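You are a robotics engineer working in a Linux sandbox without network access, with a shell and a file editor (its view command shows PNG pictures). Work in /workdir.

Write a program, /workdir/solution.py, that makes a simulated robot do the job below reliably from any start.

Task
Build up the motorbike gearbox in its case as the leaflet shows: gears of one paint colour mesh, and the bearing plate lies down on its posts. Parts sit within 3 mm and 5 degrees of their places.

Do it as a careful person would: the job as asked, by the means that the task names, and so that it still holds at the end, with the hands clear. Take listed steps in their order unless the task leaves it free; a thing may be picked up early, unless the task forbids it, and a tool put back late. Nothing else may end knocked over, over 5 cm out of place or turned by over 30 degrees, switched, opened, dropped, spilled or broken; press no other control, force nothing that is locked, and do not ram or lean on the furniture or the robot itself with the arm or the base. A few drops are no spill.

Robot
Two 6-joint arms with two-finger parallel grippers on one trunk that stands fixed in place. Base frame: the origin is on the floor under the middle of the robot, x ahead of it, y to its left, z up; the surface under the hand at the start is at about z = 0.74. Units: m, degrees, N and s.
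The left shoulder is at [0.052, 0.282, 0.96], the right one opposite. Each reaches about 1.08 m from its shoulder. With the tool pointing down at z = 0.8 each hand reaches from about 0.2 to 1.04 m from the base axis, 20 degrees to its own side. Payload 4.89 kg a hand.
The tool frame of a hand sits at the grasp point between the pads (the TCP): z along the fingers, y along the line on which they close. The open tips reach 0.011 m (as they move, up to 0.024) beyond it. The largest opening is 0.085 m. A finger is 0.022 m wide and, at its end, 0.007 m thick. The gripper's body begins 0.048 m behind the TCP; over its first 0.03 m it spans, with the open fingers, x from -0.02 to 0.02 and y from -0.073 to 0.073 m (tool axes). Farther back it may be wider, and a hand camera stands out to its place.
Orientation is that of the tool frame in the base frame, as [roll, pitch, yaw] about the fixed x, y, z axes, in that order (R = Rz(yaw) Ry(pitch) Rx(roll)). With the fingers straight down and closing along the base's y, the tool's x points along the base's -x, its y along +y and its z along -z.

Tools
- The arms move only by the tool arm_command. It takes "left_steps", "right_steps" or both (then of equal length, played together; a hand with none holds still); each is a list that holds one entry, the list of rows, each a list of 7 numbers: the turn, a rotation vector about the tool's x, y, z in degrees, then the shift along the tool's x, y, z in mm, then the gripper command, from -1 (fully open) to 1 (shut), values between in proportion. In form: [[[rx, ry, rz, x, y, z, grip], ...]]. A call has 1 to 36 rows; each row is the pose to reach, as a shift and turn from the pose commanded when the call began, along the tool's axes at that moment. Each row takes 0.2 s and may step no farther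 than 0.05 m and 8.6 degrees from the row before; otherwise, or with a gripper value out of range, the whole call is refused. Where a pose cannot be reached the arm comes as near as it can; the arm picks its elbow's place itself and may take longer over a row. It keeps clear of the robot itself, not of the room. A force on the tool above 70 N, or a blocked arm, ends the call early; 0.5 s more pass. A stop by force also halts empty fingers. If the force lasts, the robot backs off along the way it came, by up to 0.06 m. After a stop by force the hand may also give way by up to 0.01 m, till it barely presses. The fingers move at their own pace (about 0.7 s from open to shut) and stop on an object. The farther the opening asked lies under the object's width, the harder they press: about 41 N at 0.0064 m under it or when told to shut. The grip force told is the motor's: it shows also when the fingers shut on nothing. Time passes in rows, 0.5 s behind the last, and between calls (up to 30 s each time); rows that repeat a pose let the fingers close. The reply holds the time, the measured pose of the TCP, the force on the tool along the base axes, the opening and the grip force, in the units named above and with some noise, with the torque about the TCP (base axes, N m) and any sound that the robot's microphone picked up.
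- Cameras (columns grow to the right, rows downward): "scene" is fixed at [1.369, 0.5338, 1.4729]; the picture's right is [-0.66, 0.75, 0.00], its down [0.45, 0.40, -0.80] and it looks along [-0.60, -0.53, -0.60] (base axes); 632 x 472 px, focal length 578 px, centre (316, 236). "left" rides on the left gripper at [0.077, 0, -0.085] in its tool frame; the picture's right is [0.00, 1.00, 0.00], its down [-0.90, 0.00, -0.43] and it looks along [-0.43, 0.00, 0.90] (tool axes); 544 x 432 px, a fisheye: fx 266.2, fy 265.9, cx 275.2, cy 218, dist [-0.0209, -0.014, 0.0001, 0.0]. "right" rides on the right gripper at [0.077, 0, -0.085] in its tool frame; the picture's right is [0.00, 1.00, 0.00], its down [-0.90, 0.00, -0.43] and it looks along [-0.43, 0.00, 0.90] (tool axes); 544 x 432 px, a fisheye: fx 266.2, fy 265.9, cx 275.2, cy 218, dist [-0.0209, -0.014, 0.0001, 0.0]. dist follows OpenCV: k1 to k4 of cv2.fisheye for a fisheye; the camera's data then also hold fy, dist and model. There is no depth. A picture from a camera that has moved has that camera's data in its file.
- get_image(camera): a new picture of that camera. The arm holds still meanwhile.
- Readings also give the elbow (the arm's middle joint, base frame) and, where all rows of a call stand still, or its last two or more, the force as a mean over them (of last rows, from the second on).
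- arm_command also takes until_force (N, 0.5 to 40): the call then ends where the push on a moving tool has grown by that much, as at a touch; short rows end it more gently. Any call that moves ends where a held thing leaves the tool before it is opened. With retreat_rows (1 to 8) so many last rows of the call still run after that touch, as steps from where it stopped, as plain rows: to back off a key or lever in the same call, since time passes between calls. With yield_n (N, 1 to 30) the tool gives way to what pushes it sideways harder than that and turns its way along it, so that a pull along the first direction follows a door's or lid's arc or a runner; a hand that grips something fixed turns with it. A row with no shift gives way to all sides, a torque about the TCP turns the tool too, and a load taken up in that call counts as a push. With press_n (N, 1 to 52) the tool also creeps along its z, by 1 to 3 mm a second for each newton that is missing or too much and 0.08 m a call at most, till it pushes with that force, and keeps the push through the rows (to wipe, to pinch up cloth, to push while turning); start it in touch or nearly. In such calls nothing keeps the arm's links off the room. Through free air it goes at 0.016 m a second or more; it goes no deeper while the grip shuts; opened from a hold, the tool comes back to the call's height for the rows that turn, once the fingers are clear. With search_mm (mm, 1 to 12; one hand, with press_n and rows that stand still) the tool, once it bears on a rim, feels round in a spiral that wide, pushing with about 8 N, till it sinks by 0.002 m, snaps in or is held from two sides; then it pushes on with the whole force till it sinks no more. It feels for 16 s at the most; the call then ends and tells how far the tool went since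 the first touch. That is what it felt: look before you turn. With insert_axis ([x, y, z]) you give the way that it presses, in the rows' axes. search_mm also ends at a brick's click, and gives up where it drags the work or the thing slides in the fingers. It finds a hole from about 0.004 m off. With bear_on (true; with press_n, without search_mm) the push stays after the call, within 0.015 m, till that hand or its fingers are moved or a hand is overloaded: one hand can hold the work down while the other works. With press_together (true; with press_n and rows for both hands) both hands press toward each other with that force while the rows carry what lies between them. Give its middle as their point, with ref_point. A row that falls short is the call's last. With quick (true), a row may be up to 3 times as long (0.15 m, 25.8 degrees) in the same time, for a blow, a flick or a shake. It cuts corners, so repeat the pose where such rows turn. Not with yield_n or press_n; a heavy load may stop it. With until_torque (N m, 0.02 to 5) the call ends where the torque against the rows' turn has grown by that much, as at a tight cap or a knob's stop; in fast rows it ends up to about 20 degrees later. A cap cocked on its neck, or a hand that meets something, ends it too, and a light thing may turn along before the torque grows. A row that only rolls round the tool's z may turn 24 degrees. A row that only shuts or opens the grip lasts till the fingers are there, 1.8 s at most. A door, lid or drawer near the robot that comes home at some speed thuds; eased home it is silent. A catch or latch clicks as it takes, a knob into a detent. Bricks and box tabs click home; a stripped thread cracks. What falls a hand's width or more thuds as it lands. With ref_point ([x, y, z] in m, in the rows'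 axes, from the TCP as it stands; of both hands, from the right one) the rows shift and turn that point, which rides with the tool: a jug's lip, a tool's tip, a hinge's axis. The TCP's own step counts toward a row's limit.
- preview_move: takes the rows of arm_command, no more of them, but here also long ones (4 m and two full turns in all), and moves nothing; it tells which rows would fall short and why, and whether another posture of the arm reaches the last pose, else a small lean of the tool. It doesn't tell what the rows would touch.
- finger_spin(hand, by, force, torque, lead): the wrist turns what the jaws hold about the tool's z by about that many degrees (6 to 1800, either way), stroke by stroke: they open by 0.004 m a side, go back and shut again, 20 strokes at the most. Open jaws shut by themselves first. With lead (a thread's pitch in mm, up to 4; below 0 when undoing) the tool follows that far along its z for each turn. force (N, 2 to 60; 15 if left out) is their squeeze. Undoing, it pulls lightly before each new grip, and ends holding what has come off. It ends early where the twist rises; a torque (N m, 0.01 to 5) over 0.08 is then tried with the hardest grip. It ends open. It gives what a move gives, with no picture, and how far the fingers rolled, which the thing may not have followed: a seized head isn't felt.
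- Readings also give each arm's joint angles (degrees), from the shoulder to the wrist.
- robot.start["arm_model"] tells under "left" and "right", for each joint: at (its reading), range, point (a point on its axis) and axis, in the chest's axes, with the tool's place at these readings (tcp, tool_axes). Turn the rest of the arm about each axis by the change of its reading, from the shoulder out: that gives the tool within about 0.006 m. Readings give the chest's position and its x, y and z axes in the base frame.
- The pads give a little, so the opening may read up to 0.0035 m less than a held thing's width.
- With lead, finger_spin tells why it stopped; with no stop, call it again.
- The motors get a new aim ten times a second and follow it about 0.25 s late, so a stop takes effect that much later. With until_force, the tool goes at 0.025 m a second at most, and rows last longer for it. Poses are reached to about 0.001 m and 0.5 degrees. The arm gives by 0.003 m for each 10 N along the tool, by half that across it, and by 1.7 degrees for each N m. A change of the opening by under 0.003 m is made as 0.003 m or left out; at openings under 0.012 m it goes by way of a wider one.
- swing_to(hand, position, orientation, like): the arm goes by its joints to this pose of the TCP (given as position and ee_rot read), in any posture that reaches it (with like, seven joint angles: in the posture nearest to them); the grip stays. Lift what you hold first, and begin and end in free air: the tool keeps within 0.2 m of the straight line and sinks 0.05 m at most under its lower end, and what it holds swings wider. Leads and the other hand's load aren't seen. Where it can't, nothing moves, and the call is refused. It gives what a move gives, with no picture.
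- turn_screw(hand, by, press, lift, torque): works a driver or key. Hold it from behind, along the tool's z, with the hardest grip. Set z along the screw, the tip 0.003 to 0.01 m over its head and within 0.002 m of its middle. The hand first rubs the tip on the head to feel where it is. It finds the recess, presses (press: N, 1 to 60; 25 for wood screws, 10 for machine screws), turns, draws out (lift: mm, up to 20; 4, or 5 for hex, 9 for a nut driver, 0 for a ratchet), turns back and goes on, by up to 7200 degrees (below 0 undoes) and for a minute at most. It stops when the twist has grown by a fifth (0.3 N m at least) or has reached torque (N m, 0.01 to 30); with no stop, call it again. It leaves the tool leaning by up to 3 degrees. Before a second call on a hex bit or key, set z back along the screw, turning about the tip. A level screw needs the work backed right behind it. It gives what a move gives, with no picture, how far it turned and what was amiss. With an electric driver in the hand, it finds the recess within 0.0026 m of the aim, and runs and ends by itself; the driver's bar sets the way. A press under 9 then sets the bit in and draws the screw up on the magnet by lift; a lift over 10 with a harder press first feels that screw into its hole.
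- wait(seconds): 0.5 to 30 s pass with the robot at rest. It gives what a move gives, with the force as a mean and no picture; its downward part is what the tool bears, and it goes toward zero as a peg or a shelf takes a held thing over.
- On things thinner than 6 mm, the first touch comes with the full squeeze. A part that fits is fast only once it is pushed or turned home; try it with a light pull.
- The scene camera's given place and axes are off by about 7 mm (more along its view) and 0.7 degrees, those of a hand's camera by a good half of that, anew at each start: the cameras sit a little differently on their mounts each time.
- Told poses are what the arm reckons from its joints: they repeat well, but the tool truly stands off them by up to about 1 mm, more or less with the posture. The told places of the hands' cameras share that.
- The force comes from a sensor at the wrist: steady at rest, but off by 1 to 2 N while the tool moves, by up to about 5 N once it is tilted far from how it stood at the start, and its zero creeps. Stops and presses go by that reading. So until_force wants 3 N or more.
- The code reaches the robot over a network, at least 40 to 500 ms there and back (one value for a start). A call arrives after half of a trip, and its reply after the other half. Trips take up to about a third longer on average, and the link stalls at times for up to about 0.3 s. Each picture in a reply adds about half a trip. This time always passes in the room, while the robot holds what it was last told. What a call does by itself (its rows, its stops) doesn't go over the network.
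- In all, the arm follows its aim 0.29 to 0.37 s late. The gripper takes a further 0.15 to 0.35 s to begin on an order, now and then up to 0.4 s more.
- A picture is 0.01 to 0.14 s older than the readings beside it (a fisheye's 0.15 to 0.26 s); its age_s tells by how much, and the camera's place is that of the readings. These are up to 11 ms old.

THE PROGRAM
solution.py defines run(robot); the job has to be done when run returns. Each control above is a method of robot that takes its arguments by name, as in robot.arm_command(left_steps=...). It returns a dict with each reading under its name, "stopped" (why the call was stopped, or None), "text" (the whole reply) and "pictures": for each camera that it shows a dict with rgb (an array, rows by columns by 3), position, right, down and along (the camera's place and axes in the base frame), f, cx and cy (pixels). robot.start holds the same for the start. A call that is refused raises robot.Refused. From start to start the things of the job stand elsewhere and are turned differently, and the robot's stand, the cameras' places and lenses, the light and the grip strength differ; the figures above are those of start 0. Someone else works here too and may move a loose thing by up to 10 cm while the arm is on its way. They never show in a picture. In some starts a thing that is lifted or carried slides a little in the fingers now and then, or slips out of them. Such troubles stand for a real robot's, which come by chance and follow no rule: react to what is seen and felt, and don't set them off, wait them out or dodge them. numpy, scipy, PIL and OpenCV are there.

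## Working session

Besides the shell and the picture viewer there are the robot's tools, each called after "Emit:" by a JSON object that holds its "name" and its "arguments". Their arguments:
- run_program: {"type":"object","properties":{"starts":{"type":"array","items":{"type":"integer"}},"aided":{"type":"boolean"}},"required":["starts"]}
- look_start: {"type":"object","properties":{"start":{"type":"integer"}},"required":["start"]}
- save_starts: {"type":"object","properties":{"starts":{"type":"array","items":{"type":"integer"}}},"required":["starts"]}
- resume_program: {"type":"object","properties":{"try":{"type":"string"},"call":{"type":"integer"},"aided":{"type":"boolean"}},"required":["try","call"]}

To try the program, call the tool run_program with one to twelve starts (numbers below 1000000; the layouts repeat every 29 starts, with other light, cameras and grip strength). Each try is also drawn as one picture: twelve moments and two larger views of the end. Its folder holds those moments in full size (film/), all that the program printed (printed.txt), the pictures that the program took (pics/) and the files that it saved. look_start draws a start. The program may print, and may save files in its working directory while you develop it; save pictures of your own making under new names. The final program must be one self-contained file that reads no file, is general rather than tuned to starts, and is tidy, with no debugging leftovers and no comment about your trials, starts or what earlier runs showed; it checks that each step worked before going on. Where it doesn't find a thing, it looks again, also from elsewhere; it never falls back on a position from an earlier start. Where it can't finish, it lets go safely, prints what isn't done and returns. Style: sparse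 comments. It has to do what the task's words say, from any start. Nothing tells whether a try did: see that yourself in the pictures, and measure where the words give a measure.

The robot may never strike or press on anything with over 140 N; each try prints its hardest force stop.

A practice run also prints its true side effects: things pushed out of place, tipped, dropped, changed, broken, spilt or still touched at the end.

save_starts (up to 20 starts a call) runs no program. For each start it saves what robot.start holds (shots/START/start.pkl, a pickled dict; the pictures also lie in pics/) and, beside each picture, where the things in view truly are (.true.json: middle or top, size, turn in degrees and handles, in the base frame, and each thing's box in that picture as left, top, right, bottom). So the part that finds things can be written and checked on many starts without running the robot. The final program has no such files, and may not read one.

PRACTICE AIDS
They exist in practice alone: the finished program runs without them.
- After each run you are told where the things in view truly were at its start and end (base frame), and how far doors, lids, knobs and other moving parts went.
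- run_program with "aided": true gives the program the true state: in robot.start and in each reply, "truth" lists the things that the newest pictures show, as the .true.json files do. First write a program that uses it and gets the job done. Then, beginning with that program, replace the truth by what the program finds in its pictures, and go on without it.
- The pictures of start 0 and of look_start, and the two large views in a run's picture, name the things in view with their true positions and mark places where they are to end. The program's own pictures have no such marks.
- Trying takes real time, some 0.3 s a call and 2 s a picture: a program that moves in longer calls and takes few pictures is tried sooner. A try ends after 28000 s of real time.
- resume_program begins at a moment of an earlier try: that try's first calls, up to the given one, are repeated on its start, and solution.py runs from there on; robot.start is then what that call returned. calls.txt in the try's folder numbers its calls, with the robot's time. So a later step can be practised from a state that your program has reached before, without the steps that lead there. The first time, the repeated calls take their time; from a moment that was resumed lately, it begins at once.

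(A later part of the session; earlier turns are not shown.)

```bash
cd /workdir && cat src/p6_job.py
```

```text
class Job:
    """Looks over the bench, then fits the parts one by one."""

    def __init__(self, robot):
        readings = dict(robot.start)
        self.robot, self.hands = robot, [Hand(robot, name, readings) for name in HANDS]
        self.hand, self.parts = self.hands[0], parts_in_order()
        self.case, self.clutter, self.rack_block = None, None, None
        self.leaflets, self.fixed, self.racked, self.round = [], [], [], []

    def loose(self, besides):
        """The other parts that lie about in known places."""
        return [part for part in self.parts if not (part is besides or part.fitted or part.centre is None)]

    def room(self, without=None, later=False):
        """The bench as it is, or as it will be later, when it is the turn of the part left out."""
        before = self.parts[:self.parts.index(without)] if later else []
        blocks = [part.block() for part in self.parts if part.centre is not None and part not in (without, *before)]
        blocks += [block(*[part.place_in(self.case)] * 2, part.width / 2, part.seat + part.height) for part in before]
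        return Room(self.leaflets, self.fixed + self.rack() + blocks, self.clutter)

    def go(self, hand, goal):
        """Brings a hand to a pose, the other one out of the way first."""
        if hand is not self.hand:
            self.go(self.hand, self.hand.rest)
            self.hand = hand
        route = self.room().route(hand, hand.pose, goal, hand.gap, hand.hold.balls if hand.hold else ())
        if route is None:
            raise Trouble(f'the {hand.name} arm finds no free way')
        hand.move(*route)

    def viewpoint(self, hand, point, distance, yaw, part):
        """(cost, pose) of the free pose that looks at a point most nearly from this distance and side."""
        turn, lean, farther = patch(np.arange(-180, 180, 15), np.arange(-50, 21, 10), (0, 0.03, 0.08)).T
        poses = hand.unwound(backed(make_pose(point, yaw + turn, lean), distance + farther))
        sight = np.linspace(point, poses[:, :3] + tool_axes(poses) @ CAMERA, 20)[2:]
        hidden = self.room(part).distance(sight, 0).min(0) < 6 * MM
        cost = abs(turn) / 60 + abs(lean) / 25 + farther / 0.035 + 2 * hidden * (part is not None)
        cost[self.room().clearance(hand, poses, OPEN) < 0.015] = np.inf
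        return cost.min(), poses[cost.argmin()]

    def look_from(self, hand, pose):
        self.go(hand, pose)
        if hand.grip > -1:
            hand.set_gap(OPEN)
        return hand.look().mask_leaflets(self.leaflets if self.clutter else [])

    def look_at(self, hand, point, distance, yaws, part=None):
        found = [self.viewpoint(hand, point, distance, yaw, part) for yaw in yaws]
        return [self.look_from(hand, pose) for cost, pose in found if np.isfinite(cost)]

    def survey(self):
        """Finds the case and the leaflets from high up; gives each hand's pictures."""
        views = {hand: [View(self.robot.start['pictures'][hand.name])] for hand in self.hands}
        for hand in self.hands:
            hand.move(shifted(hand.pose, 0.06 * UP), hand.rest)
        for turn in (0, 40):
            for hand in self.hands:
                for x, y, yaw, lean in SURVEY:
                    hand.move(make_pose((x, y * hand.side, TABLE + 0.345), (yaw + turn * (not lean)) * hand.side, lean))
                    views[hand].append(hand.look())
                    self.round.append((hand, hand.pose, views[hand][-1]))
                hand.move(hand.rest)
                hand.tint = np.median([view.tint for view in views[hand]], 0)
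            self.case = find_case(sum(views.values(), []))
            if self.case:
                self.leaflets = find_leaflets(sum(views.values(), []), self.case.middle)
                return views
        raise Trouble('the case was not found')

    def measure_case(self, views):
        """Each hand measures the case for itself, and with it how its camera sits."""
        self.fixed = [block(self.case.middle, self.case.middle, 1.0, SHAFT_TOP)]
        for hand in self.hands:
            for distance in (0.1, 0.13):
                yaws = hand.swing(self.case.middle) + np.array([-135, -70, 0, 70, 135])
                views[hand] += self.look_at(hand, self.case.middle + 0.06 * UP, distance, yaws)
                hand.mount, hand.case, holes_seen = calibrate(views[hand], self.case, np.zeros(6))
                if holes_seen >= 18:
                    break
            else:
                raise Trouble(f'the {hand.name} camera could not measure the case')
            self.case = hand.case
            for yaw in np.arange(-22.5, -180, -45) * hand.side:
                for view in self.look_at(hand, self.case.middle + 0.06 * UP - 0.06 * heading(yaw), 0.1, [yaw]):
                    self.round.append((hand, hand.pose, view))
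                    views[hand].append(view)
        self.fixed = self.case.blocks()

    def sightings(self, part, chart):
        """Where a chart shows the part, apart from the case, the rack and the other parts."""
        others = [other for other in self.parts if other.centre is not None and other is not part]
        alike = [other for other in others if other.paint == part.paint and other.name != part.name]
        taken = [other.block() for other in others if other.sure or other not in alike or not self.clutter]
        taken += self.rack() * ('shaft' not in part.name)
        vacant = ~covered(chart.points, taken, 4 * MM) & ~self.case.holds(chart.points)
        vacant &= np.min([apart(chart.points, hand.base) for hand in self.hands], 0) < 1.14
        if part.sure:
            vacant &= self.clutter.distance(chart.points.reshape(-1, 3)).reshape(vacant.shape) > 0
        return [found[1:] for found in part.sightings(chart, self.case, vacant) if not covered(found[1], taken, 4 * MM)]

    def rack(self):
        """The rack runs on from the input shaft past the output shaft."""
        first, second = (part.centre for part in self.parts[:2])
        if self.rack_block is None and first is not None and second is not None and apart(first, second) < 0.06:
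            way = heading(bearing(second - first))
            return [block(first - 0.005 * way, first + 0.205 * way, 0.022, TABLE + 0.022)]
        return self.rack_block or []

    def take_stock(self, views):
        self.leaflets = find_leaflets(views, self.case.middle)
        views = [view.mask_leaflets(self.leaflets) for view in views]
        chart = Chart(views, self.case.middle - 0.46, self.case.middle + 0.46, 2 * MM)
        for k in (PLATE, *range(2, 12), 1, 0, DRUM, 12, 13):
            part = self.parts[k]
            found = self.sightings(part, chart)
            if k == 0 and self.parts[1].centre is not None:
                part.last_seen = self.parts[1].centre
                found = [f for f in found if apart(f[0], part.last_seen) < 0.06]
            if found:
                part.centre, part.axis = found[0]
                part.hints = [centre for centre, _ in found[1:5]]
        self.clutter = Clutter(Chart(views, (0.25, -0.85), (1.2, 0.85), 4 * MM), self.case)
        self.clutter.forget(self.room().blocks)

    def can_seat(self, hand, hold):
        """The handiest free pose in which a held part sits in its place, if there is one."""
        part = hold.part
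        poses = hand.unwound(part.seatings(hold, hand.case))
        poses[:, 2] = np.maximum(poses[:, 2], SHAFT_TOP - PALM if isinstance(part, Ring) else 0)
        room, way = self.room(part), np.linspace(0, SHAFT_TOP + 0.015 - part.seat, 4)
        free = np.min([room.clearance(hand, shifted(poses, rise * UP), part.width + 0.01) for rise in way], 0)
        free = np.minimum(free, MM if abs(hold.upright_lean) < 2 else 6 * MM)
        return poses[free.argmax()] if (free > 0).any() else None

    def choose_grasp(self, part, hands, groups=None, later=False):
        """(hand, poses from the grasp outward, whether it can be fitted as it is then held), or None."""
        room, options = self.room(part, later), []
        for rank, poses in enumerate(list(part.grasps())[:groups]):
            for hand in hands:
                ways, free = room.ways_out(hand, part, poses, part.width + SPREAD)
                merit = np.minimum(free, 0.012) - abs(ways[:, 0, 3] - hand.pose[3]) * 1e-5 + 2 * MM * (hand is self.hand)
                for k in np.argsort(-merit)[:2]:
                    if free[k] > 0.5 * MM:
                        direct = self.can_seat(hand, Hold(part, ways[k, 0], 0)) is not None
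                        options.append(((free[k] > 3 * MM, direct, -rank, merit[k]), (hand, ways[k], direct)))
            if any(all(score[:2]) for score, _ in options):
                break
        return max(options, key=lambda option: option[0])[1] if options else None

    def handy_at(self, part, centre, axis, groups, to_fit):
        """Whether the part could be taken in its turn, or even fitted at once, from anywhere close to a place."""
        known, part.axis, handy = (part.centre, part.axis), axis, True
        for part.centre in centre + around(4) * 8 * MM:
            grasp = handy and self.choose_grasp(part, part.takers or self.hands, groups, later=True)
            handy = grasp and (grasp[2] or not to_fit)
        earlier = [other for other in self.loose(part) if self.parts.index(other) < self.parts.index(part)]
        handy = handy and all(self.in_reach(other) for other in earlier if to_fit and apart(other.centre, centre) < 0.14)
        part.centre, part.axis = known
        return handy

    def nearest_hand(self, point):
        return min(self.hands, key=lambda hand: apart(point, hand.base) - 0.1 * (hand is self.hand))

    def search(self, part, spots):
        for spot in spots:
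            spot, hand = at_height(spot, TABLE), self.nearest_hand(spot)
            views = self.look_at(hand, spot, 0.17, hand.swing(spot) + np.array([-120, 0, 120]))
            for centre, axis in self.sightings(part, Chart(views, spot - 0.2, spot + 0.2, 1.5 * MM))[:3] if views else ():
                yield centre, axis, False

    def compare(self, part):
        """Takes the first round of pictures again, and seeks the part in what is new in them."""
        pairs = [(self.look_from(hand, pose), earlier)
                 for hand, pose, earlier in sorted(self.round, key=lambda stop: stop[0] is not self.hand)
                 if self.room().clearance(hand, pose[None], OPEN, (), 1)[0] > 0.01]
        known = [other.block() for other in self.parts if other.centre is not None]
        change = Change(pairs, self.case, self.fixed + self.rack(), known + self.racked)
        blobs = change.blobs(part.width)[:5]
        for blob in blobs:
            for centre, axis in self.sightings(part, Chart(change.views, blob - 0.2, blob + 0.2, 2 * MM))[:2]:
                if apart(centre, blob) < abs(part.pieces()).max():
                    yield centre, axis, False
        for likeness, centre, axis in sorted((change.fit(part, blob) for blob in blobs[:3]), key=lambda fit: -fit[0]):
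            if likeness > 0.4:
                yield centre, axis, True

    def leads(self, part):
        """(centre, axis, whether askew) where the part may be: where it was, then ever farther from there."""
        if part.centre is not None:
            part.last_seen, part.centre = part.centre, None
            if not part.askew:
                yield part.last_seen, part.axis, False
        start = self.case.middle if part.last_seen is None else part.last_seen
        hints = [hint for hint in part.hints if not covered(hint, self.room().blocks, 0)]
        yield from self.search(part, [start] + hints)
        yield from self.compare(part)
        spots = self.case.middle + patch(np.arange(-1.5, 2) * 0.2, np.arange(-2, 3) * 0.21)
        yield from self.search(part, sorted(spots, key=lambda spot: apart(spot, start)))

    def inspect(self, part, doubts):
        """Measures the part from close by, with the hand that is to take it; tells whether it is there."""
        grasp = self.choose_grasp(part, self.hands)
        hand = grasp[0] if grasp else self.nearest_hand(part.centre)
        swing = hand.swing(part.centre)
        yaw = grasp[1][0, 3] if grasp else swing
        turns = np.arange(isinstance(part, Rod) + doubts, -1, -1) * np.copysign(80, swing - yaw)
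        views = self.look_at(hand, part.centre, 0.1 if part.long else 0.07, yaw + turns, part)
        likeness, part.centre, part.axis = part.inspect(views)
        return likeness > part.least_likeness[doubts]

    def find(self, part):
        doubted, expected = list(part.misleads), part.centre
        for centre, axis, askew in self.leads(part):
            doubts = sum(apart(centre, place) < 0.01 for place in doubted)
            part.centre, part.axis, part.askew = centre, axis, askew
            if doubts < 8 if askew else doubts < 2 and self.inspect(part, doubts):
                break
            doubted.append(centre)
            part.centre = None
        else:
            raise Missing(f'the {part.name} was not found')
        for other in self.loose(part):
            if not askew and covered(other.centre, [part.block()], 0):
                other.centre, other.last_seen, other.sure = None, expected, False
        part.hints, part.sure = [], True
        self.clutter.forget([part.block()] * (not askew) + self.rack())

    def take(self, hand, way, part, opening):
        grasp, lifted, clear = way
        self.go(hand, clear)
        hand.set_gap(opening)
        hand.probe(lifted, grasp)
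        pose = hand.pose
        part.misleads.append(part.centre)
        if np.linalg.norm(pose[:3] - grasp[:3]) > (7 if part.askew else 2.5) * MM:
            hand.move(backed(pose, 0.02))
            raise Trouble(f'the fingers met something on their way to the {part.name}')
        hand.set_gap(0)
        out = [shifted(stage, pose[:3] - grasp[:3]) for stage in (lifted, clear)]
        if hand.gap > 6 * MM if part.askew else -2.5 * MM < hand.gap - part.width < 1.2 * MM:
            hand.hold, part.last_seen, part.centre = Hold(part, pose, hand.gap), part.centre, None
            if not (part.askew and hand.probe(out[0], force=12)):
                part.misleads.pop()
                return hand.move(*out, step=0.015)
        hand.release(opening - 10 * MM)
        hand.move(*out)
        raise Trouble(f'the fingers did not get the {part.name}')

    def retrieve(self, part):
        """Takes a part however it has fallen, a little differently at each try; tells whether there was a way."""
        room, options, random = self.room(part), [], np.random.default_rng(len(part.misleads))
        snatches = part.snatches(self.case.floors(part.centre)[-1])
        for (width, poses, awkward), hand, spread in itertools.product(snatches, self.hands, (SPREAD, SPREAD / 2)):
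            ways, free = room.ways_out(hand, part, poses, width + spread)
            merit = (np.minimum(free, 3 * MM) + spread / 3) / MM - awkward + 0.3 * len(part.misleads) * random.random()
            merit[free < -2.5 * MM] = -np.inf
            options.append((merit.max(), hand, ways[merit.argmax()], width + spread))
        merit, hand, way, opening = max(options, key=lambda option: option[0])
        if np.isfinite(merit):
            part.askew = True
            self.take(hand, way, part, opening)
        return np.isfinite(merit)

    def put(self, hand, pose):
        """Lowers the held part to this pose and lets go, if it gets there."""
        hold, part = hand.hold, hand.hold.part
        self.go(hand, shifted(pose, 0.03 * UP))
        hand.settle(shifted(pose, 0.03 * UP), 0.7 * MM)
        hand.probe(shifted(pose, -4 * MM * UP), force=3.5)
        if hand.position[2] - pose[2] > 9 * MM and not part.askew:
            return False
        part.centre, part.axis = part.rested(*hold.placed(pose)) if part.askew else hold.placed(pose)
        part.askew = False
        hand.release(part.width + 6 * MM)
        hand.move(backed(hand.pose, part.height - part.bite + 0.02), step=0.015)
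        return True

    def set_down(self, hand):
        """Stands the held part on a free spot, or lays it there, so that it can be taken better."""
        hold, room = hand.hold, self.room()
        part, spots = hold.part, self.case.middle + patch(np.arange(-0.24, 0.25, 0.03), np.arange(-0.36, 0.37, 0.03))
        spots = spots[(room.distance(spots + 5 * MM * UP, part.width / 2) > 0.03) & ~self.case.holds(spots)]
        spots = sorted(spots, key=lambda s: apart(s, hand.position) + apart(s, self.case.middle) + apart(s, hand.base))
        ways = [(hold.upright_lean, 1), (hold.resting_lean, 4)][::-1 if part.long else 1]
        for lean, groups in [(np.clip(hold.resting_lean, -45, 45), 4), (hold.pose[4], 12)] if part.askew else ways:
            for spot in spots[:40]:
                poses = hand.unwound(hold.poses(spot + hold.hang(lean) * UP, np.arange(0, 360, 15), lean))
                free = np.min([room.clearance(hand, stage, part.width + SPREAD, hold.balls)
                               for stage in (poses, shifted(poses, 0.03 * UP), backed(poses, 0.04))], 0)
                for pose in sorted(poses[free > 6 * MM], key=lambda p: abs(p[3] - hand.pose[3]))[:12:3]:
                    centre, axis = part.rested(*hold.placed(pose))
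                    if self.handy_at(part, centre, axis, groups, axis[2] or part.long):
                        if self.put(hand, pose):
                            return
                        break
        raise Trouble(f'there is no free spot for the {part.name}')

    def lower(self, hand, part, seated):
        """Feels the held part into its hole or onto its shaft, and a gear into mesh."""
        def rise():
            return hand.position[2] - seated[2]

        mouth = part.mouth - hand.hold.placed(seated)[0][2] + part.height / 2
        slide = part.slide(hand.look(), *hand.hold.placed(hand.pose)) @ heading(seated[3])
        for along, across in TRIES:
            aim = shifted(seated, turned(np.array([along * MM - slide, across * MM, 0]), seated[3]))
            if not hand.probe(shifted(aim, (mouth + 8 * MM) * UP)):
                hand.settle(shifted(aim, (mouth + 8 * MM) * UP))
                hand.probe(shifted(aim, -MM * UP), force=6)
            if part.tight:
                hand.press(40, search_mm=4)
                return
            if rise() < mouth - 4 * MM:
                break
            hand.move(shifted(hand.pose, 8 * MM * UP))
        else:
            raise Trouble(f'the {part.name} does not go in')
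        for turn in (1, -1, 2, -2, 3, -3, 0.5, -0.5, 1.5, -1.5, 2.5, -2.5) if part.teeth else ():
            if rise() > 4 * MM:
                hand.move(shifted(hand.pose, 2 * MM * UP), make_pose(aim[:3] + (rise() + 2 * MM) * UP, aim[3] + turn * 60 / part.teeth))
                hand.probe(make_pose(aim[:3] - MM * UP, hand.pose[3]), force=6)

    def press_home(self, part):
        """Bears on the fitted part with the finger tips; tells how far it stands above its place."""
        heights = []
        for hole, gap in part.touches():
            top, options = part.seat + part.height, []
            for hand in self.hands:
                poses = hand.unwound(make_pose(at_height(hand.case.holes[hole], OVER), hand.case.angle + np.array([0, 180])))
                cost = abs(poses[:, 3] - hand.pose[3]) + 400 * (hand is not self.hand)
                options += zip(cost + 1000 * (self.room().clearance(hand, poses, gap, (), 1) < 0), (hand, hand), poses)
            _, hand, above = min(options, key=lambda option: option[0])
            self.go(hand, above)
            hand.set_gap(gap)
            hand.settle(above, 0.8 * MM)
            hand.probe(make_pose(at_height(above, top + TIPS - 5 * MM), above[3]))
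            height = hand.position[2] - TIPS - top
            if height > (-3 * MM if part.tight else 1.5 * MM):
                height = hand.press(part.push, top + TIPS + 0.7 * MM) - TIPS - top
            hand.move(above, step=0.02)
            heights.append(height)
        return max(heights, key=abs)

    def seat(self, hand, part, seated):
        above = shifted(seated, (SHAFT_TOP + 0.015 - part.seat) * UP)
        self.go(hand, above)
        try:
            self.lower(hand, part, seated)
        except Slipped as trouble:
            print(f'{trouble} over its place')
        part.let_go = True
        hand.release(part.width)
        hand.move(shifted(hand.pose, (OVER - hand.position[2]) * UP), step=0.02)

    def confirm(self, part):
        height = self.press_home(part)
        part.last_seen, part.fitted, part.stuck = part.place_in(self.hand.case), abs(height) < 2.2 * MM, height > 2.2 * MM
        part.let_go = part.tight and part.stuck and height < 9 * MM
        if height > -2.2 * MM:
            part.centre, part.axis = part.last_seen + height * UP, part.axis_in(self.hand.case)
        if not part.fitted:
            raise Trouble(f'the {part.name} is not home: the fingers felt {height / MM:+.0f} mm')

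    def plan_sweep(self, part, holds):
        """(hand, hold, pose beside the part, stroke) with which a slanting rod pushes a far part within reach."""
        room, radius = self.room(part), (part.height if part.lying else part.width) / 2
        for push in np.vstack([around(36) * length for length in np.arange(0.03 if part.lying else 0.045, 0.16, 0.015)]):
            if room.distance(np.linspace(part.centre, part.centre + push), radius).min() < 5 * MM:
                continue
            yaw, stroke = wrap(bearing(push) + 90, 180), push + RUN_UP * unit(push)
            foot = part.centre - unit(push) * (radius + 5.5 * MM + RUN_UP) + 2.5 * MM * heading(yaw) * (not part.lying)
            for (hand, hold), tilt in itertools.product(holds, (55, 50, 45, 40)):
                centre = backed(make_pose(at_height(foot, TABLE + 5 * MM), yaw, tilt), hold.part.height / 2)[:3]
                pose = hand.unwound(hold.poses(centre, yaw, hold.upright_lean + tilt))
                path = np.linspace(pose, shifted(pose, stroke), 8)
                free = room.clearance(hand, np.r_[path, shifted(path, 0.04 * UP)], hold.part.width, hold.balls).min()
                if free > 5 * MM:
                    if self.handy_at(part, *part.rested(part.centre + push, UP), 8 if part.lying else 12, False):
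                        return hand, hold, pose, stroke
                    break
        return None

    def sweep_in(self, part):
        """Pushes a part that is out of reach along the bench with a shaft or the drum; tells whether it could."""
        rods = [rod for rod in self.loose(part) if isinstance(rod, Rod) and rod.long]
        for rod in rods:
            if rod.misleads:
                self.find(rod)
        grasps = {(hand, rod): self.choose_grasp(rod, [hand]) for rod in rods for hand in self.hands if not rod.askew}
        plan = self.plan_sweep(part, [(hand, Hold(rod, grasp[1][0], 0)) for (hand, rod), grasp in grasps.items() if grasp])
        if plan is None:
            return self.hand_over(part, [rod for rod in rods if self.in_reach(rod) and not rod.lying])
        hand, hold, pose, stroke = plan
        way = grasps[hand, hold.part][1]
        self.take(hand, way, hold.part, hold.part.width + SPREAD)
        self.go(hand, shifted(pose, 0.04 * UP))
        hand.probe(pose)
        hand.probe(shifted(hand.pose, stroke), force=10)
        part.centre = part.centre + stroke - RUN_UP * unit(stroke)
        beside = shifted(hand.pose, -RUN_UP * unit(stroke))
        hand.move(beside, shifted(beside, 0.04 * UP), step=0.015)
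        if not self.put(hand, way[0]):
            self.set_down(hand)
        self.find(part)
        return True

    def hand_over(self, part, rods):
        """Picks up a rod for the hand that could sweep a part in with it; tells whether there was one."""
        plan = self.plan_sweep(part, [(hand, Hold(rod, rod.pinches(0, 0)[0], 0)) for rod in rods for hand in self.hands])
        if plan:
            hand, rod = plan[0], plan[1].part
            rod.takers = [hand]
            self.pick_up(rod)
        return bool(plan)

    def unblock(self, part, groups):
        """Picks up a neighbour that keeps the hand from a part; tells whether there was one."""
        others = [other for other in self.loose(part) if 'shaft' not in other.name]
        for other in sorted(others, key=lambda other: apart(other.centre, part.centre))[:4]:
            place, other.centre = other.centre, None
            helps, other.centre = self.choose_grasp(part, self.hands, groups), place
            if helps and self.choose_grasp(other, self.hands, 12):
                self.find(other)
                self.pick_up(other)
                return True
        return False

    def pick_up(self, part):
        """Takes a part, or else does what lets it be taken next time."""
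        for groups in () if part.askew else (12, None):
            grasp = self.choose_grasp(part, [self.hand], 12) or self.choose_grasp(part, self.hands, groups)
            if grasp:
                return self.take(*grasp[:2], part, part.width + SPREAD)
            if self.unblock(part, groups) or part.lying and self.retrieve(part) or groups and self.sweep_in(part):
                return
        if not self.retrieve(part):
            part.misleads += [part.centre] * (4 if part.askew else 1)
            raise Trouble(f'the {part.name} lies where the fingers cannot get at it')

    def in_reach(self, part):
        return part.centre is not None and not part.askew and bool(self.choose_grasp(part, self.hands, 12, later=True))

    def bring_in_reach(self, part):
        """Moves a part that could not be taken in its turn; tells whether there is no more to do."""
        if not self.in_reach(part):
            self.find(part)
            if not self.in_reach(part):
                self.pick_up(part)
                return False
        return True

    def fit(self, part):
        if not part.let_go:
            if not part.stuck:
                self.find(part)
            part.stuck = False
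            self.pick_up(part)
            seated = self.can_seat(self.hand, self.hand.hold) if part.centre is None and not part.askew else None
            if seated is None:
                return False
            self.seat(self.hand, part, seated)
        self.confirm(part)
        return True

    def persist(self, step, part):
        """Repeats a step, each time with empty fingers, till it tells that it is done."""
        for _ in range(16):
            try:
                if self.hand.hold:
                    self.set_down(self.hand)
                if step(part):
                    return
            except Missing:
                raise
            except (Trouble, self.robot.Refused) as trouble:
                print(f'Trying again: {trouble}.')
        raise Trouble(f'too many tries with the {part.name}')

    def build(self):
        views = self.survey()
        self.measure_case(views)
        self.take_stock(sum(views.values(), []))
        for k in (DRUM, 1, 0):
            self.find(self.parts[k])
        self.rack_block, self.racked = self.rack(), [shaft.block() for shaft in self.parts[:2]]
        for part in self.parts * 2:
            try:
                self.persist(self.bring_in_reach, part)
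            except Trouble as trouble:
                print(f'Left for later: {trouble}.')
        for part in self.parts:
            self.persist(self.fit, part)

    def finish(self):
        if self.hand.hold:
            self.set_down(self.hand)
        self.go(self.hand, self.hand.rest)


def run(robot):
    job = Job(robot)
    for stage in (job.build, job.finish):
        try:
            stage()
        except (Trouble, robot.Refused) as trouble:
            print(f'Stopped: {trouble}.')
    left = [part.name for part in job.parts if not part.fitted]
    print(f'Not fitted: {", ".join(left)}.' if left else 'The gearbox is built up.')
```

```bash
cd /workdir && cat src/p1_view.py src/p2_arm.py
```

```text
"""Builds up the motorbike gearbox in its case, in the order of the leaflet."""
import heapq
import itertools

import cv2
import numpy as np
from scipy import ndimage
from scipy.optimize import least_squares, minimize
from scipy.spatial.transform import Rotation

MM = 1e-3
UP = np.array([0.0, 0.0, 1.0])
HANDS = ('left', 'right')
TABLE = 0.74
OPEN, SPREAD, TIPS, PALM = 0.085, 0.012, 0.0243, 0.0455
CAMERA = np.array([0.077, 0.0, -0.085])
TRIES = ((0, 0), (2, 0), (-2, 0), (0, 1.5), (0, -1.5), (4, 0), (-4, 0), (6, 0), (-6, 0))

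HOLE_ROW = np.array([-84.0, -52.0, -6.0, 35.0, 84.0]) * MM
HOLE_TOP = np.array([96.0, 31.5, 31.5, 31.5, 96.0]) * MM
HOLE_RADIUS = np.array([5.0, 6.0, 6.0, 6.0, 5.0]) * MM
BORE, RUN_UP, UPRIGHT = 7 * MM, 8 * MM, 0.97
DRUM, PLATE = 14, 15
SURVEY = ((0.38, 0.22, 0, 0), (0.62, 0.08, 0, 0), (0.84, 0.14, 0, 10), (0.8, 0.36, -150, 0), (0.55, 0.45, -90, 0))
SHAFT_TOP, OVER = TABLE + 0.11, TABLE + 0.152
LEAFLET_HALF, LEAFLET_TOP, LEAFLET_HEEL = 0.21, np.array([-0.15, 0.0, 0.264]), np.array([-0.195, 0.0, 0.0])


def unit(v):
    return v / np.linalg.norm(v, axis=-1, keepdims=True)


def heading(angle):
    """Level unit vectors at these angles (degrees)."""
    a = np.radians(angle)
    return np.stack([np.cos(a), np.sin(a), np.zeros_like(a)], -1)


def bearing(v):
    return np.degrees(np.arctan2(v[..., 1], v[..., 0]))


def wrap(angle, period=360.0):
    return (angle + period / 2) % period - period / 2


def at_height(p, z):
    return np.array([p[0], p[1], z])


def apart(p, q):
    """Level distance."""
    d = np.asarray(p)[..., :2] - np.asarray(q)[..., :2]
    return np.hypot(d[..., 0], d[..., 1])


def ramp(x, low, high):
    return np.clip((x - low) / (high - low), 0, 1)


def around(n):
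    return heading(np.arange(n) * 360.0 / n)


def frame(axis):
    """Three directions as rows: the last is the axis, the middle one is level."""
    side = heading(bearing(axis) + 90)
    return np.array([np.cross(side, axis), side, axis])


class View:
    """A picture with its camera, and its colours measured against those of the bench."""

    def __init__(self, picture, tint=None):
        self.picture = picture
        self.fisheye = picture.get('model') == 'fisheye'
        self.focal = np.array([picture['f'], picture.get('fy', picture['f'])])
        self.middle = np.array([picture['cx'], picture['cy']])
        u, _, v = np.linalg.svd(np.array([picture[k] for k in ('right', 'down', 'along')]).T)
        self.told_axes, self.told_place = u @ v, np.array(picture['position'], float)
        self.remount(np.zeros(6))

        rgb = np.asarray(picture['rgb'], np.float32)
        clear = self.free_of_fingers(rgb.shape[:2])
        log = np.log(cv2.GaussianBlur(rgb, (0, 0), 0.7) + 4)
        red, blue, light = log[..., 0] - log[..., 1], log[..., 2] - log[..., 1], log.mean(2)
        lit = (clear > 0) & (light > np.percentile(light, 90) - 0.8)
        self.tint, level = self.bench_colour(red[lit], blue[lit], light[lit], tint)
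        red, blue, light = red - self.tint[0] + 0.14, blue - self.tint[1] - 0.26, light - level
        bench = ramp(np.hypot((red - 0.135) / 0.075, (blue + 0.255) / 0.135), 1.35, 0.85) * ramp(light, -1.25, -0.9)
        plain = ramp(np.hypot(red / 0.09, (blue + 0.01) / 0.13), 1.4, 0.8)
        steel = np.maximum(ramp(blue - red, -0.28, -0.13), ramp(light, -0.65, -1.1)) * ramp(blue - red, 0.7, 0.3)
        shares = dict(zip('rgb', cv2.split(rgb / 255)), clear=clear, bench=bench, plain=plain,
                      paper=plain * ramp(light, -0.9, -0.4),
                      steel=steel * np.maximum(ramp(red, -0.1, -0.04), ramp(red + blue, -0.16, -0.06)),
                      green=ramp(red, -0.06, -0.16) * ramp(blue, 0.12, 0.02),
                      yellow=ramp(blue - 0.16 * ramp(light, 0.1, 0.5), -0.42, -0.62) * ramp(abs(red - 0.2), 0.25, 0.15),
                      red=ramp(red, 0.3, 0.7) * ramp(blue, -0.4, -0.2),
                      blue=ramp(blue - red, 0.3, 0.7))
        self.layers = {'light': light, 'grey': rgb.mean(2)}
        self.layers.update((name, np.uint8(255 * share + 0.5)) for name, share in shares.items())

    @staticmethod
    def bench_colour(red, blue, light, tint):
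        """The bench is the warmest of the colours that fill much of the picture."""
        if tint is None:
            count, rs, bs = np.histogram2d(red, blue, (60, 60), ((-0.2, 0.4), (-0.8, 0.4)))
            count = ndimage.gaussian_filter(count, 1.5)
            peaks = np.argwhere((count == ndimage.maximum_filter(count, 7)) & (count > 0.15 * count.max()))
            tint = max(((rs[i], bs[j]) for i, j in peaks), key=lambda t: t[0] - t[1])
        level = np.median(light)
        for _ in range(2):
            near = (abs(red - tint[0]) < 0.06) & (abs(blue - tint[1]) < 0.11)
            if near.sum() > 2000:
                tint, level = (np.median(red[near]), np.median(blue[near])), np.median(light[near])
        return (float(tint[0]), float(tint[1])), float(level)

    def free_of_fingers(self, shape):
        mask = np.ones(shape, np.float32)
        if self.fisheye:
            mask[:] = 0
            cv2.circle(mask, (shape[1] // 2, shape[0] // 2), 262, 1.0, -1)
            half = np.array([(0, 432), (-272, 432), (-272, 330), (-205, 305), (-155, 298), (-118, 244),
                             (-74, 244), (-68, 290), (-76, 345), (-60, 356), (0, 356)])
            for side in (1, -1):
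                cv2.fillPoly(mask, [np.int32(half * (side, 1) + (shape[1] // 2, 0))], 0.0)
        return mask

    def remount(self, mount):
        """mount: the camera's shift (mm) and turn (degrees) from where it is told to be."""
        self.place = self.told_place + self.told_axes @ mount[:3] * MM
        self.axes = self.told_axes @ Rotation.from_rotvec(mount[3:], degrees=True).as_matrix()
        return self

    def bend(self, angle):
        k, a = self.picture['dist'], angle * angle
        return 1 + a * (k[0] + a * (k[1] + a * (k[2] + a * k[3])))

    def pixel(self, points):
        q = (np.asarray(points) - self.place) @ self.axes
        if self.fisheye:
            r = np.hypot(q[..., 0], q[..., 1]) + 1e-12
            angle = np.minimum(np.arctan2(r, q[..., 2]), 1.5)
            scale = angle * self.bend(angle) / r
        else:
            scale = 1 / np.maximum(q[..., 2], 1e-3)
        return q[..., :2] * scale[..., None] * self.focal + self.middle

    def ray(self, pixels):
        q = (np.asarray(pixels, float) - self.middle) / self.focal
        r = np.hypot(q[..., 0], q[..., 1]) + 1e-12
        angle = np.arctan(r)
        if self.fisheye:
            for _ in range(8):
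                angle = r / self.bend(angle)
        d = np.concatenate([q * (np.sin(angle) / r)[..., None], np.cos(angle)[..., None]], -1)
        return d @ self.axes.T

    def onto(self, pixels, z):
        d = self.ray(pixels)
        return self.place + d * ((z - self.place[2]) / d[..., 2])[..., None]

    def read(self, points, *layers):
        """The named layers where these points show; zero outside the picture."""
        uv = self.pixel(points).astype(np.float32)
        shape, count = uv.shape[:-1], uv.size // 2
        uv = np.resize(uv, (count // 1000 + 1, 1000, 2))
        values = [cv2.remap(np.asarray(layer, np.float32), uv, None, cv2.INTER_LINEAR).ravel()[:count].reshape(shape)
                  / (255 if layer.dtype == np.uint8 else 1) for layer in map(self.layers.get, layers)]
        return values[0] if len(values) == 1 else values

    def colour(self, points):
        return 255 * np.stack(self.read(points, 'r', 'g', 'b'), -1)

    def brassy(self, points):
        """Whether a yellow is that of brass (1) or that of paint (0)."""
        log = np.log(self.colour(points).mean(0) + 4)
        red, blue = log[::2] - log[1] - self.tint
        return ramp(red / max(-blue, 0.1), 0.06, 0.1)

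    def grain(self, point):
        """The width of a pixel at a point."""
        return np.linalg.norm(point - self.place) / self.focal[0]

    def mask_leaflets(self, stands):
        ends = LEAFLET_HALF * heading([90, 90, -90, -90, 90])
        for stand in stands:
            for depth in (LEAFLET_TOP, LEAFLET_HEEL):
                corners = turned(ends + np.outer([0, 1, 1, 0, 0], depth), stand[2]) + at_height(stand, TABLE)
                rim = np.linspace(corners[:-1], corners[1:], 30, axis=1).reshape(-1, 3)
                cv2.fillPoly(self.layers['clear'], [np.int32(self.pixel(rim))], 0)
        return self


class Trouble(Exception):
    pass


class Slipped(Trouble):
    pass


class Missing(Trouble):
    pass


def make_pose(point, yaw, lean=0.0):
    """The fingers point down, then tip toward the yaw by the lean; they always close on a level line."""
    point, yaw, lean = np.asarray(point, float), np.asarray(yaw, float), np.asarray(lean, float)
    return np.stack(np.broadcast_arrays(point[..., 0], point[..., 1], point[..., 2], yaw, lean), -1)


def tool_axes(pose):
    lean = np.radians(pose[..., 4:5])
    y = heading(pose[..., 3] + 90)
    z = heading(pose[..., 3]) * np.sin(lean) - UP * np.cos(lean)
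    return np.stack([np.cross(y, z), y, z], -1)


def shifted(pose, shift):
    moved = np.array(pose, float)
    moved[..., :3] += shift
    return moved


def backed(pose, distance):
    return shifted(pose, -np.asarray(distance)[..., None] * tool_axes(pose)[..., 2])


def between(start, goal, step, turn):
    change = goal - start
    count = int(max(np.linalg.norm(change[:3]) / step, np.hypot(*change[3:]) / turn)) + 1
    return start + change * np.arange(1, count + 1)[:, None] / count


def tip_reach(gap):
    """How far the finger tips reach beyond the TCP at this opening."""
    return np.sqrt(0.0572 ** 2 - ((gap - 0.012) / 2) ** 2) - 0.033


def hand_balls(gap):
    """The gripper as balls (x, y, z, radius) in the tool frame; the first 24 are the pads."""
    half, tip = gap / 2 / MM, tip_reach(gap) / MM
    pairs = [(x, half + 6, tip - z, 6) for x in (-6, 0, 6) for z in (5, 14, 23, 32)]
    pairs += [(x, half + y, tip - z, 11) for x in (-8, 8) for y, z in ((13, 44), (21, 58), (20, 74))]
    pairs += [(x, 47 + half * 0.28, z, 15) for x in (-6, 6) for z in (-62, -82)]
    pairs += [(0, 16, -68, 21), (0, 22, -96, 26), (54, 8, -112, 16), (83, 9, -100, 22), (-42, 9, -102, 20)]
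    return np.array([(x, side * y, z, r) for x, y, z, r in pairs for side in (1, -1)]) * MM


def pinch(point, yaw, lean, gap, aside):
    """Poses that bring the edge of the finger tips to a point, so far aside from that edge's middle."""
    poses = make_pose(point, yaw, lean)
    return shifted(backed(poses, tip_reach(gap)), -tool_axes(poses)[..., 0] * np.asarray(aside)[..., None])


class Hold:
    """How a part sits in the fingers."""

    def __init__(self, part, pose, gap):
        axes, balls = tool_axes(pose), part.balls()
        if not part.long and part.axis @ axes[:, 2] > 0:
            part.axis = -part.axis
        self.part, self.pose, self.gap, self.angle = part, pose, gap, bearing(part.axis)
        self.centre = (part.centre - pose[:3]) @ axes * (1, 0, 1)
        self.axis = unit(part.axis @ axes * (1, part.askew, 1))
        self.balls = np.c_[(balls[:, :3] - pose[:3]) @ axes, balls[:, 3]]
        tilt = part.tilt(pose[3])
        self.upright_lean = pose[4] + tilt
        self.resting_lean = pose[4] + (wrap(tilt - 90, 180) if part.lying else tilt)

    def hang(self, lean):
        """How far the part reaches below its centre."""
        return (self.balls[:, 3] - (self.balls[:, :3] - self.centre) @ tool_axes(make_pose(UP, 0, lean))[2]).max()

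    def poses(self, centre, yaw, lean):
        """Poses that bring the part's centre to a point."""
        poses = make_pose(centre, yaw, lean)
        return shifted(poses, -tool_axes(poses) @ self.centre)

    def placed(self, pose):
        """The part's centre and axis in a pose."""
        return pose[:3] + tool_axes(pose) @ self.centre, np.round(tool_axes(pose) @ self.axis, 9)


class Hand:
    """One arm: its readings, its shape in a given pose, and its plain moves."""

    def __init__(self, robot, name, readings):
        self.robot, self.name, self.readings = robot, name, readings
        self.side = 1 if name == 'left' else -1
        self.base = np.add(readings['chest position'], robot.start['arm_model'][name]['point'][0])
        self.rest = make_pose((0.42, 0.56 * self.side, TABLE + 0.4), 0)
        self.grip, self.hold = -1.0, None
        self.mount, self.tint, self.case = np.zeros(6), None, None

    def reading(self, key):
        return np.array(self.readings[f'{self.name}_{key}'], float)

    @property
    def position(self):
        return self.reading('position')

    @property
    def axes(self):
        return Rotation.from_euler('xyz', self.reading('ee_rot'), degrees=True).as_matrix()

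    @property
    def gap(self):
        return float(self.reading('finger_gap'))

    @property
    def pose(self):
        _, y, z = self.axes.T
        yaw = bearing(y) - 90
        return self.unwound(make_pose(self.position, yaw, np.degrees(np.arctan2(z @ heading(yaw), -z[2]))))

    def swing(self, wrist):
        """The bearing of the plane in which the arm folds."""
        offset = np.arcsin(0.134 / np.maximum(apart(wrist, self.base), 0.135))
        return bearing(wrist - self.base) + self.side * np.degrees(offset)

    def unwound(self, pose):
        """The same pose, its yaw counted the way that the wrist can turn."""
        pose, swing = np.array(pose, float), self.swing(backed(pose, 0.242)[..., :3])
        pose[..., 3] = swing + wrap(pose[..., 3] - swing)
        return pose

    def shape(self, poses, slack):
        """Whether the poses can be reached, and the arm in them as balls (centres, radii)."""
        x, _, z = np.moveaxis(tool_axes(poses), -1, 0)
        wrist = poses[:, :3] - 0.242 * z
        swing = self.swing(wrist)
        out, across = heading(swing), heading(swing + 90)
        inward, link = -self.side * across, unit(np.cross(z, across))
        knuckle = wrist - 0.1 * link - 0.134 * inward
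        ahead, above = ((knuckle - self.base) * out).sum(1), knuckle[:, 2] - self.base[2]
        span = np.hypot(ahead, above)
        rise = np.arctan2(above, ahead) + np.arccos(np.minimum((0.425 ** 2 + span ** 2 - 0.392 ** 2) / (0.85 * span), 1))
        elbow = self.base + 0.425 * (out * np.cos(rise)[:, None] + UP * np.sin(rise)[:, None])
        roll = np.degrees(np.arctan2((np.cross(link, x) * z).sum(1), -(x * link).sum(1)))
        roll = wrap(roll - poses[:, 3] + swing) + poses[:, 3] - swing
        tilt = np.degrees(np.arctan2((z * out).sum(1), -z[:, 2]))
        reached = ((span < 0.812 + 0.003 * slack) & (span > 0.22) & (abs(roll) < 166 + 3 * slack)
                   & (abs((z * across).sum(1)) < 0.93) & (tilt > -55) & (wrist[:, 0] > 0.26)
                   & (np.minimum(wrist[:, 1] * self.side, poses[:, 1] * self.side) > -0.34))
        balls = [(self.base + (elbow - self.base) * t + 0.138 * inward, 0.075) for t in np.linspace(0.45, 1, 10)]
        balls += [(elbow + t * inward, 0.08) for t in (0.02, 0.06, 0.1, 0.14)]
        balls += [(elbow + (knuckle - elbow) * t + 0.007 * inward, 0.07) for t in np.linspace(0.1, 1, 12)]
        balls += [(knuckle + t * inward, 0.053) for t in (0.06, 0.1, 0.134)] + [(wrist - 0.05 * link, 0.053)]
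        balls += [(wrist + t * z, radius) for t, radius in ((-0.015, 0.053), (0.02, 0.053), (0.06, 0.045), (0.1, 0.041))]
        return reached, np.stack([p for p, _ in balls], 1), np.array([r for _, r in balls])

    def has_lost(self, stopped):
        """A part that was taken askew may turn in the fingers and still be held."""
        turned_over = abs(self.gap - self.hold.gap) > 3 * MM and not self.hold.part.askew
        return turned_over or self.gap < 4 * MM or 'left the tool' in stopped

    def send(self, rows, **options):
        reply = self.robot.arm_command(**{f'{self.name}_steps': [rows]}, **options)
        self.readings.update(reply)
        if self.hold and self.has_lost(reply['stopped'] or ''):
            part, self.hold = self.hold.part, None
            part.last_seen = self.position
            raise Slipped(f'the {part.name} slipped out of the fingers')
        return reply['stopped']

    def follow(self, poses, **options):
        """Runs through poses that lie a row apart; tells why it was stopped, if it was."""
        for first in range(0, len(poses), 22):
            part, axes = np.array(poses[first:first + 22]), self.axes
            turns = Rotation.from_matrix(axes.T @ tool_axes(part)).as_rotvec(degrees=True)
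            shifts = (part[:, :3] - self.position) @ axes / MM
            stopped = self.send(np.c_[turns, shifts, np.full(len(part), self.grip)].tolist(), **options)
            if stopped:
                return stopped
        return None

    def move(self, *goals, step=0.04):
        """Straight lines through free air, with a halt at each goal."""
        poses, start = [], self.pose
        for goal in goals:
            poses += [*between(start, goal, step, 7.0), goal, goal]
            start = goal
        stopped = self.follow(poses[:-1])
        if stopped or np.linalg.norm(self.position - start[:3]) > 0.008:
            raise Trouble(f'the {self.name} arm fell short of its aim ({stopped or "out of reach"})')

    def settle(self, goal, tolerance=0.4 * MM):
        for _ in range(3):
            pose = self.pose
            if apart(pose, goal) > tolerance or abs(pose[3:] - goal[3:]).max() > tolerance / MM:
                self.move(pose + 0.7 * (goal - pose))

    def probe(self, *goals, force=5.0):
        """Creeps through the goals; tells whether it met something."""
        legs = [between(start, goal, 5 * MM, 3.0) for start, goal in zip((self.pose, *goals), goals)]
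        return bool(self.follow(np.vstack(legs), until_force=force))

    def bear(self, force, give, rows):
        """One step toward a straight push with this force; the arm gives by so many mm a newton."""
        shift = (self.reading('contact_force') @ self.axes + force * UP) * (0.2, 0.2, give)
        self.send([[0.0, 0.0, 0.0, *np.clip(shift, -25, 25).tolist(), self.grip]] * rows)

    def press(self, force, down_to=np.inf, **options):
        """Pushes along the fingers, straighter and harder while above a height; eases off and tells how low it got."""
        self.send([[0.0] * 6 + [self.grip]] * 12, press_n=force, **options)
        for share in (1.0, 1.05, 1.1, 1.15, 1.2, 1.2):
            if self.position[2] > down_to:
                self.bear(share * force, 0.3, 6)
        height = self.position[2]
        for _ in range(5):
            if np.linalg.norm(self.reading('contact_force')) > 5:
                self.bear(0, 0.45, 2)
        return height

    def release(self, width):
        self.hold = None
        self.set_gap(max(width, self.gap) + 10 * MM)

    def set_gap(self, gap):
        self.grip = float(np.clip(1 - gap / 0.0425, -1, 1))
        self.send([[0.0] * 6 + [self.grip]])

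    def look(self):
        view = View(self.robot.get_image(camera=self.name)['pictures'][self.name], self.tint)
        return view.remount(self.mount)
```

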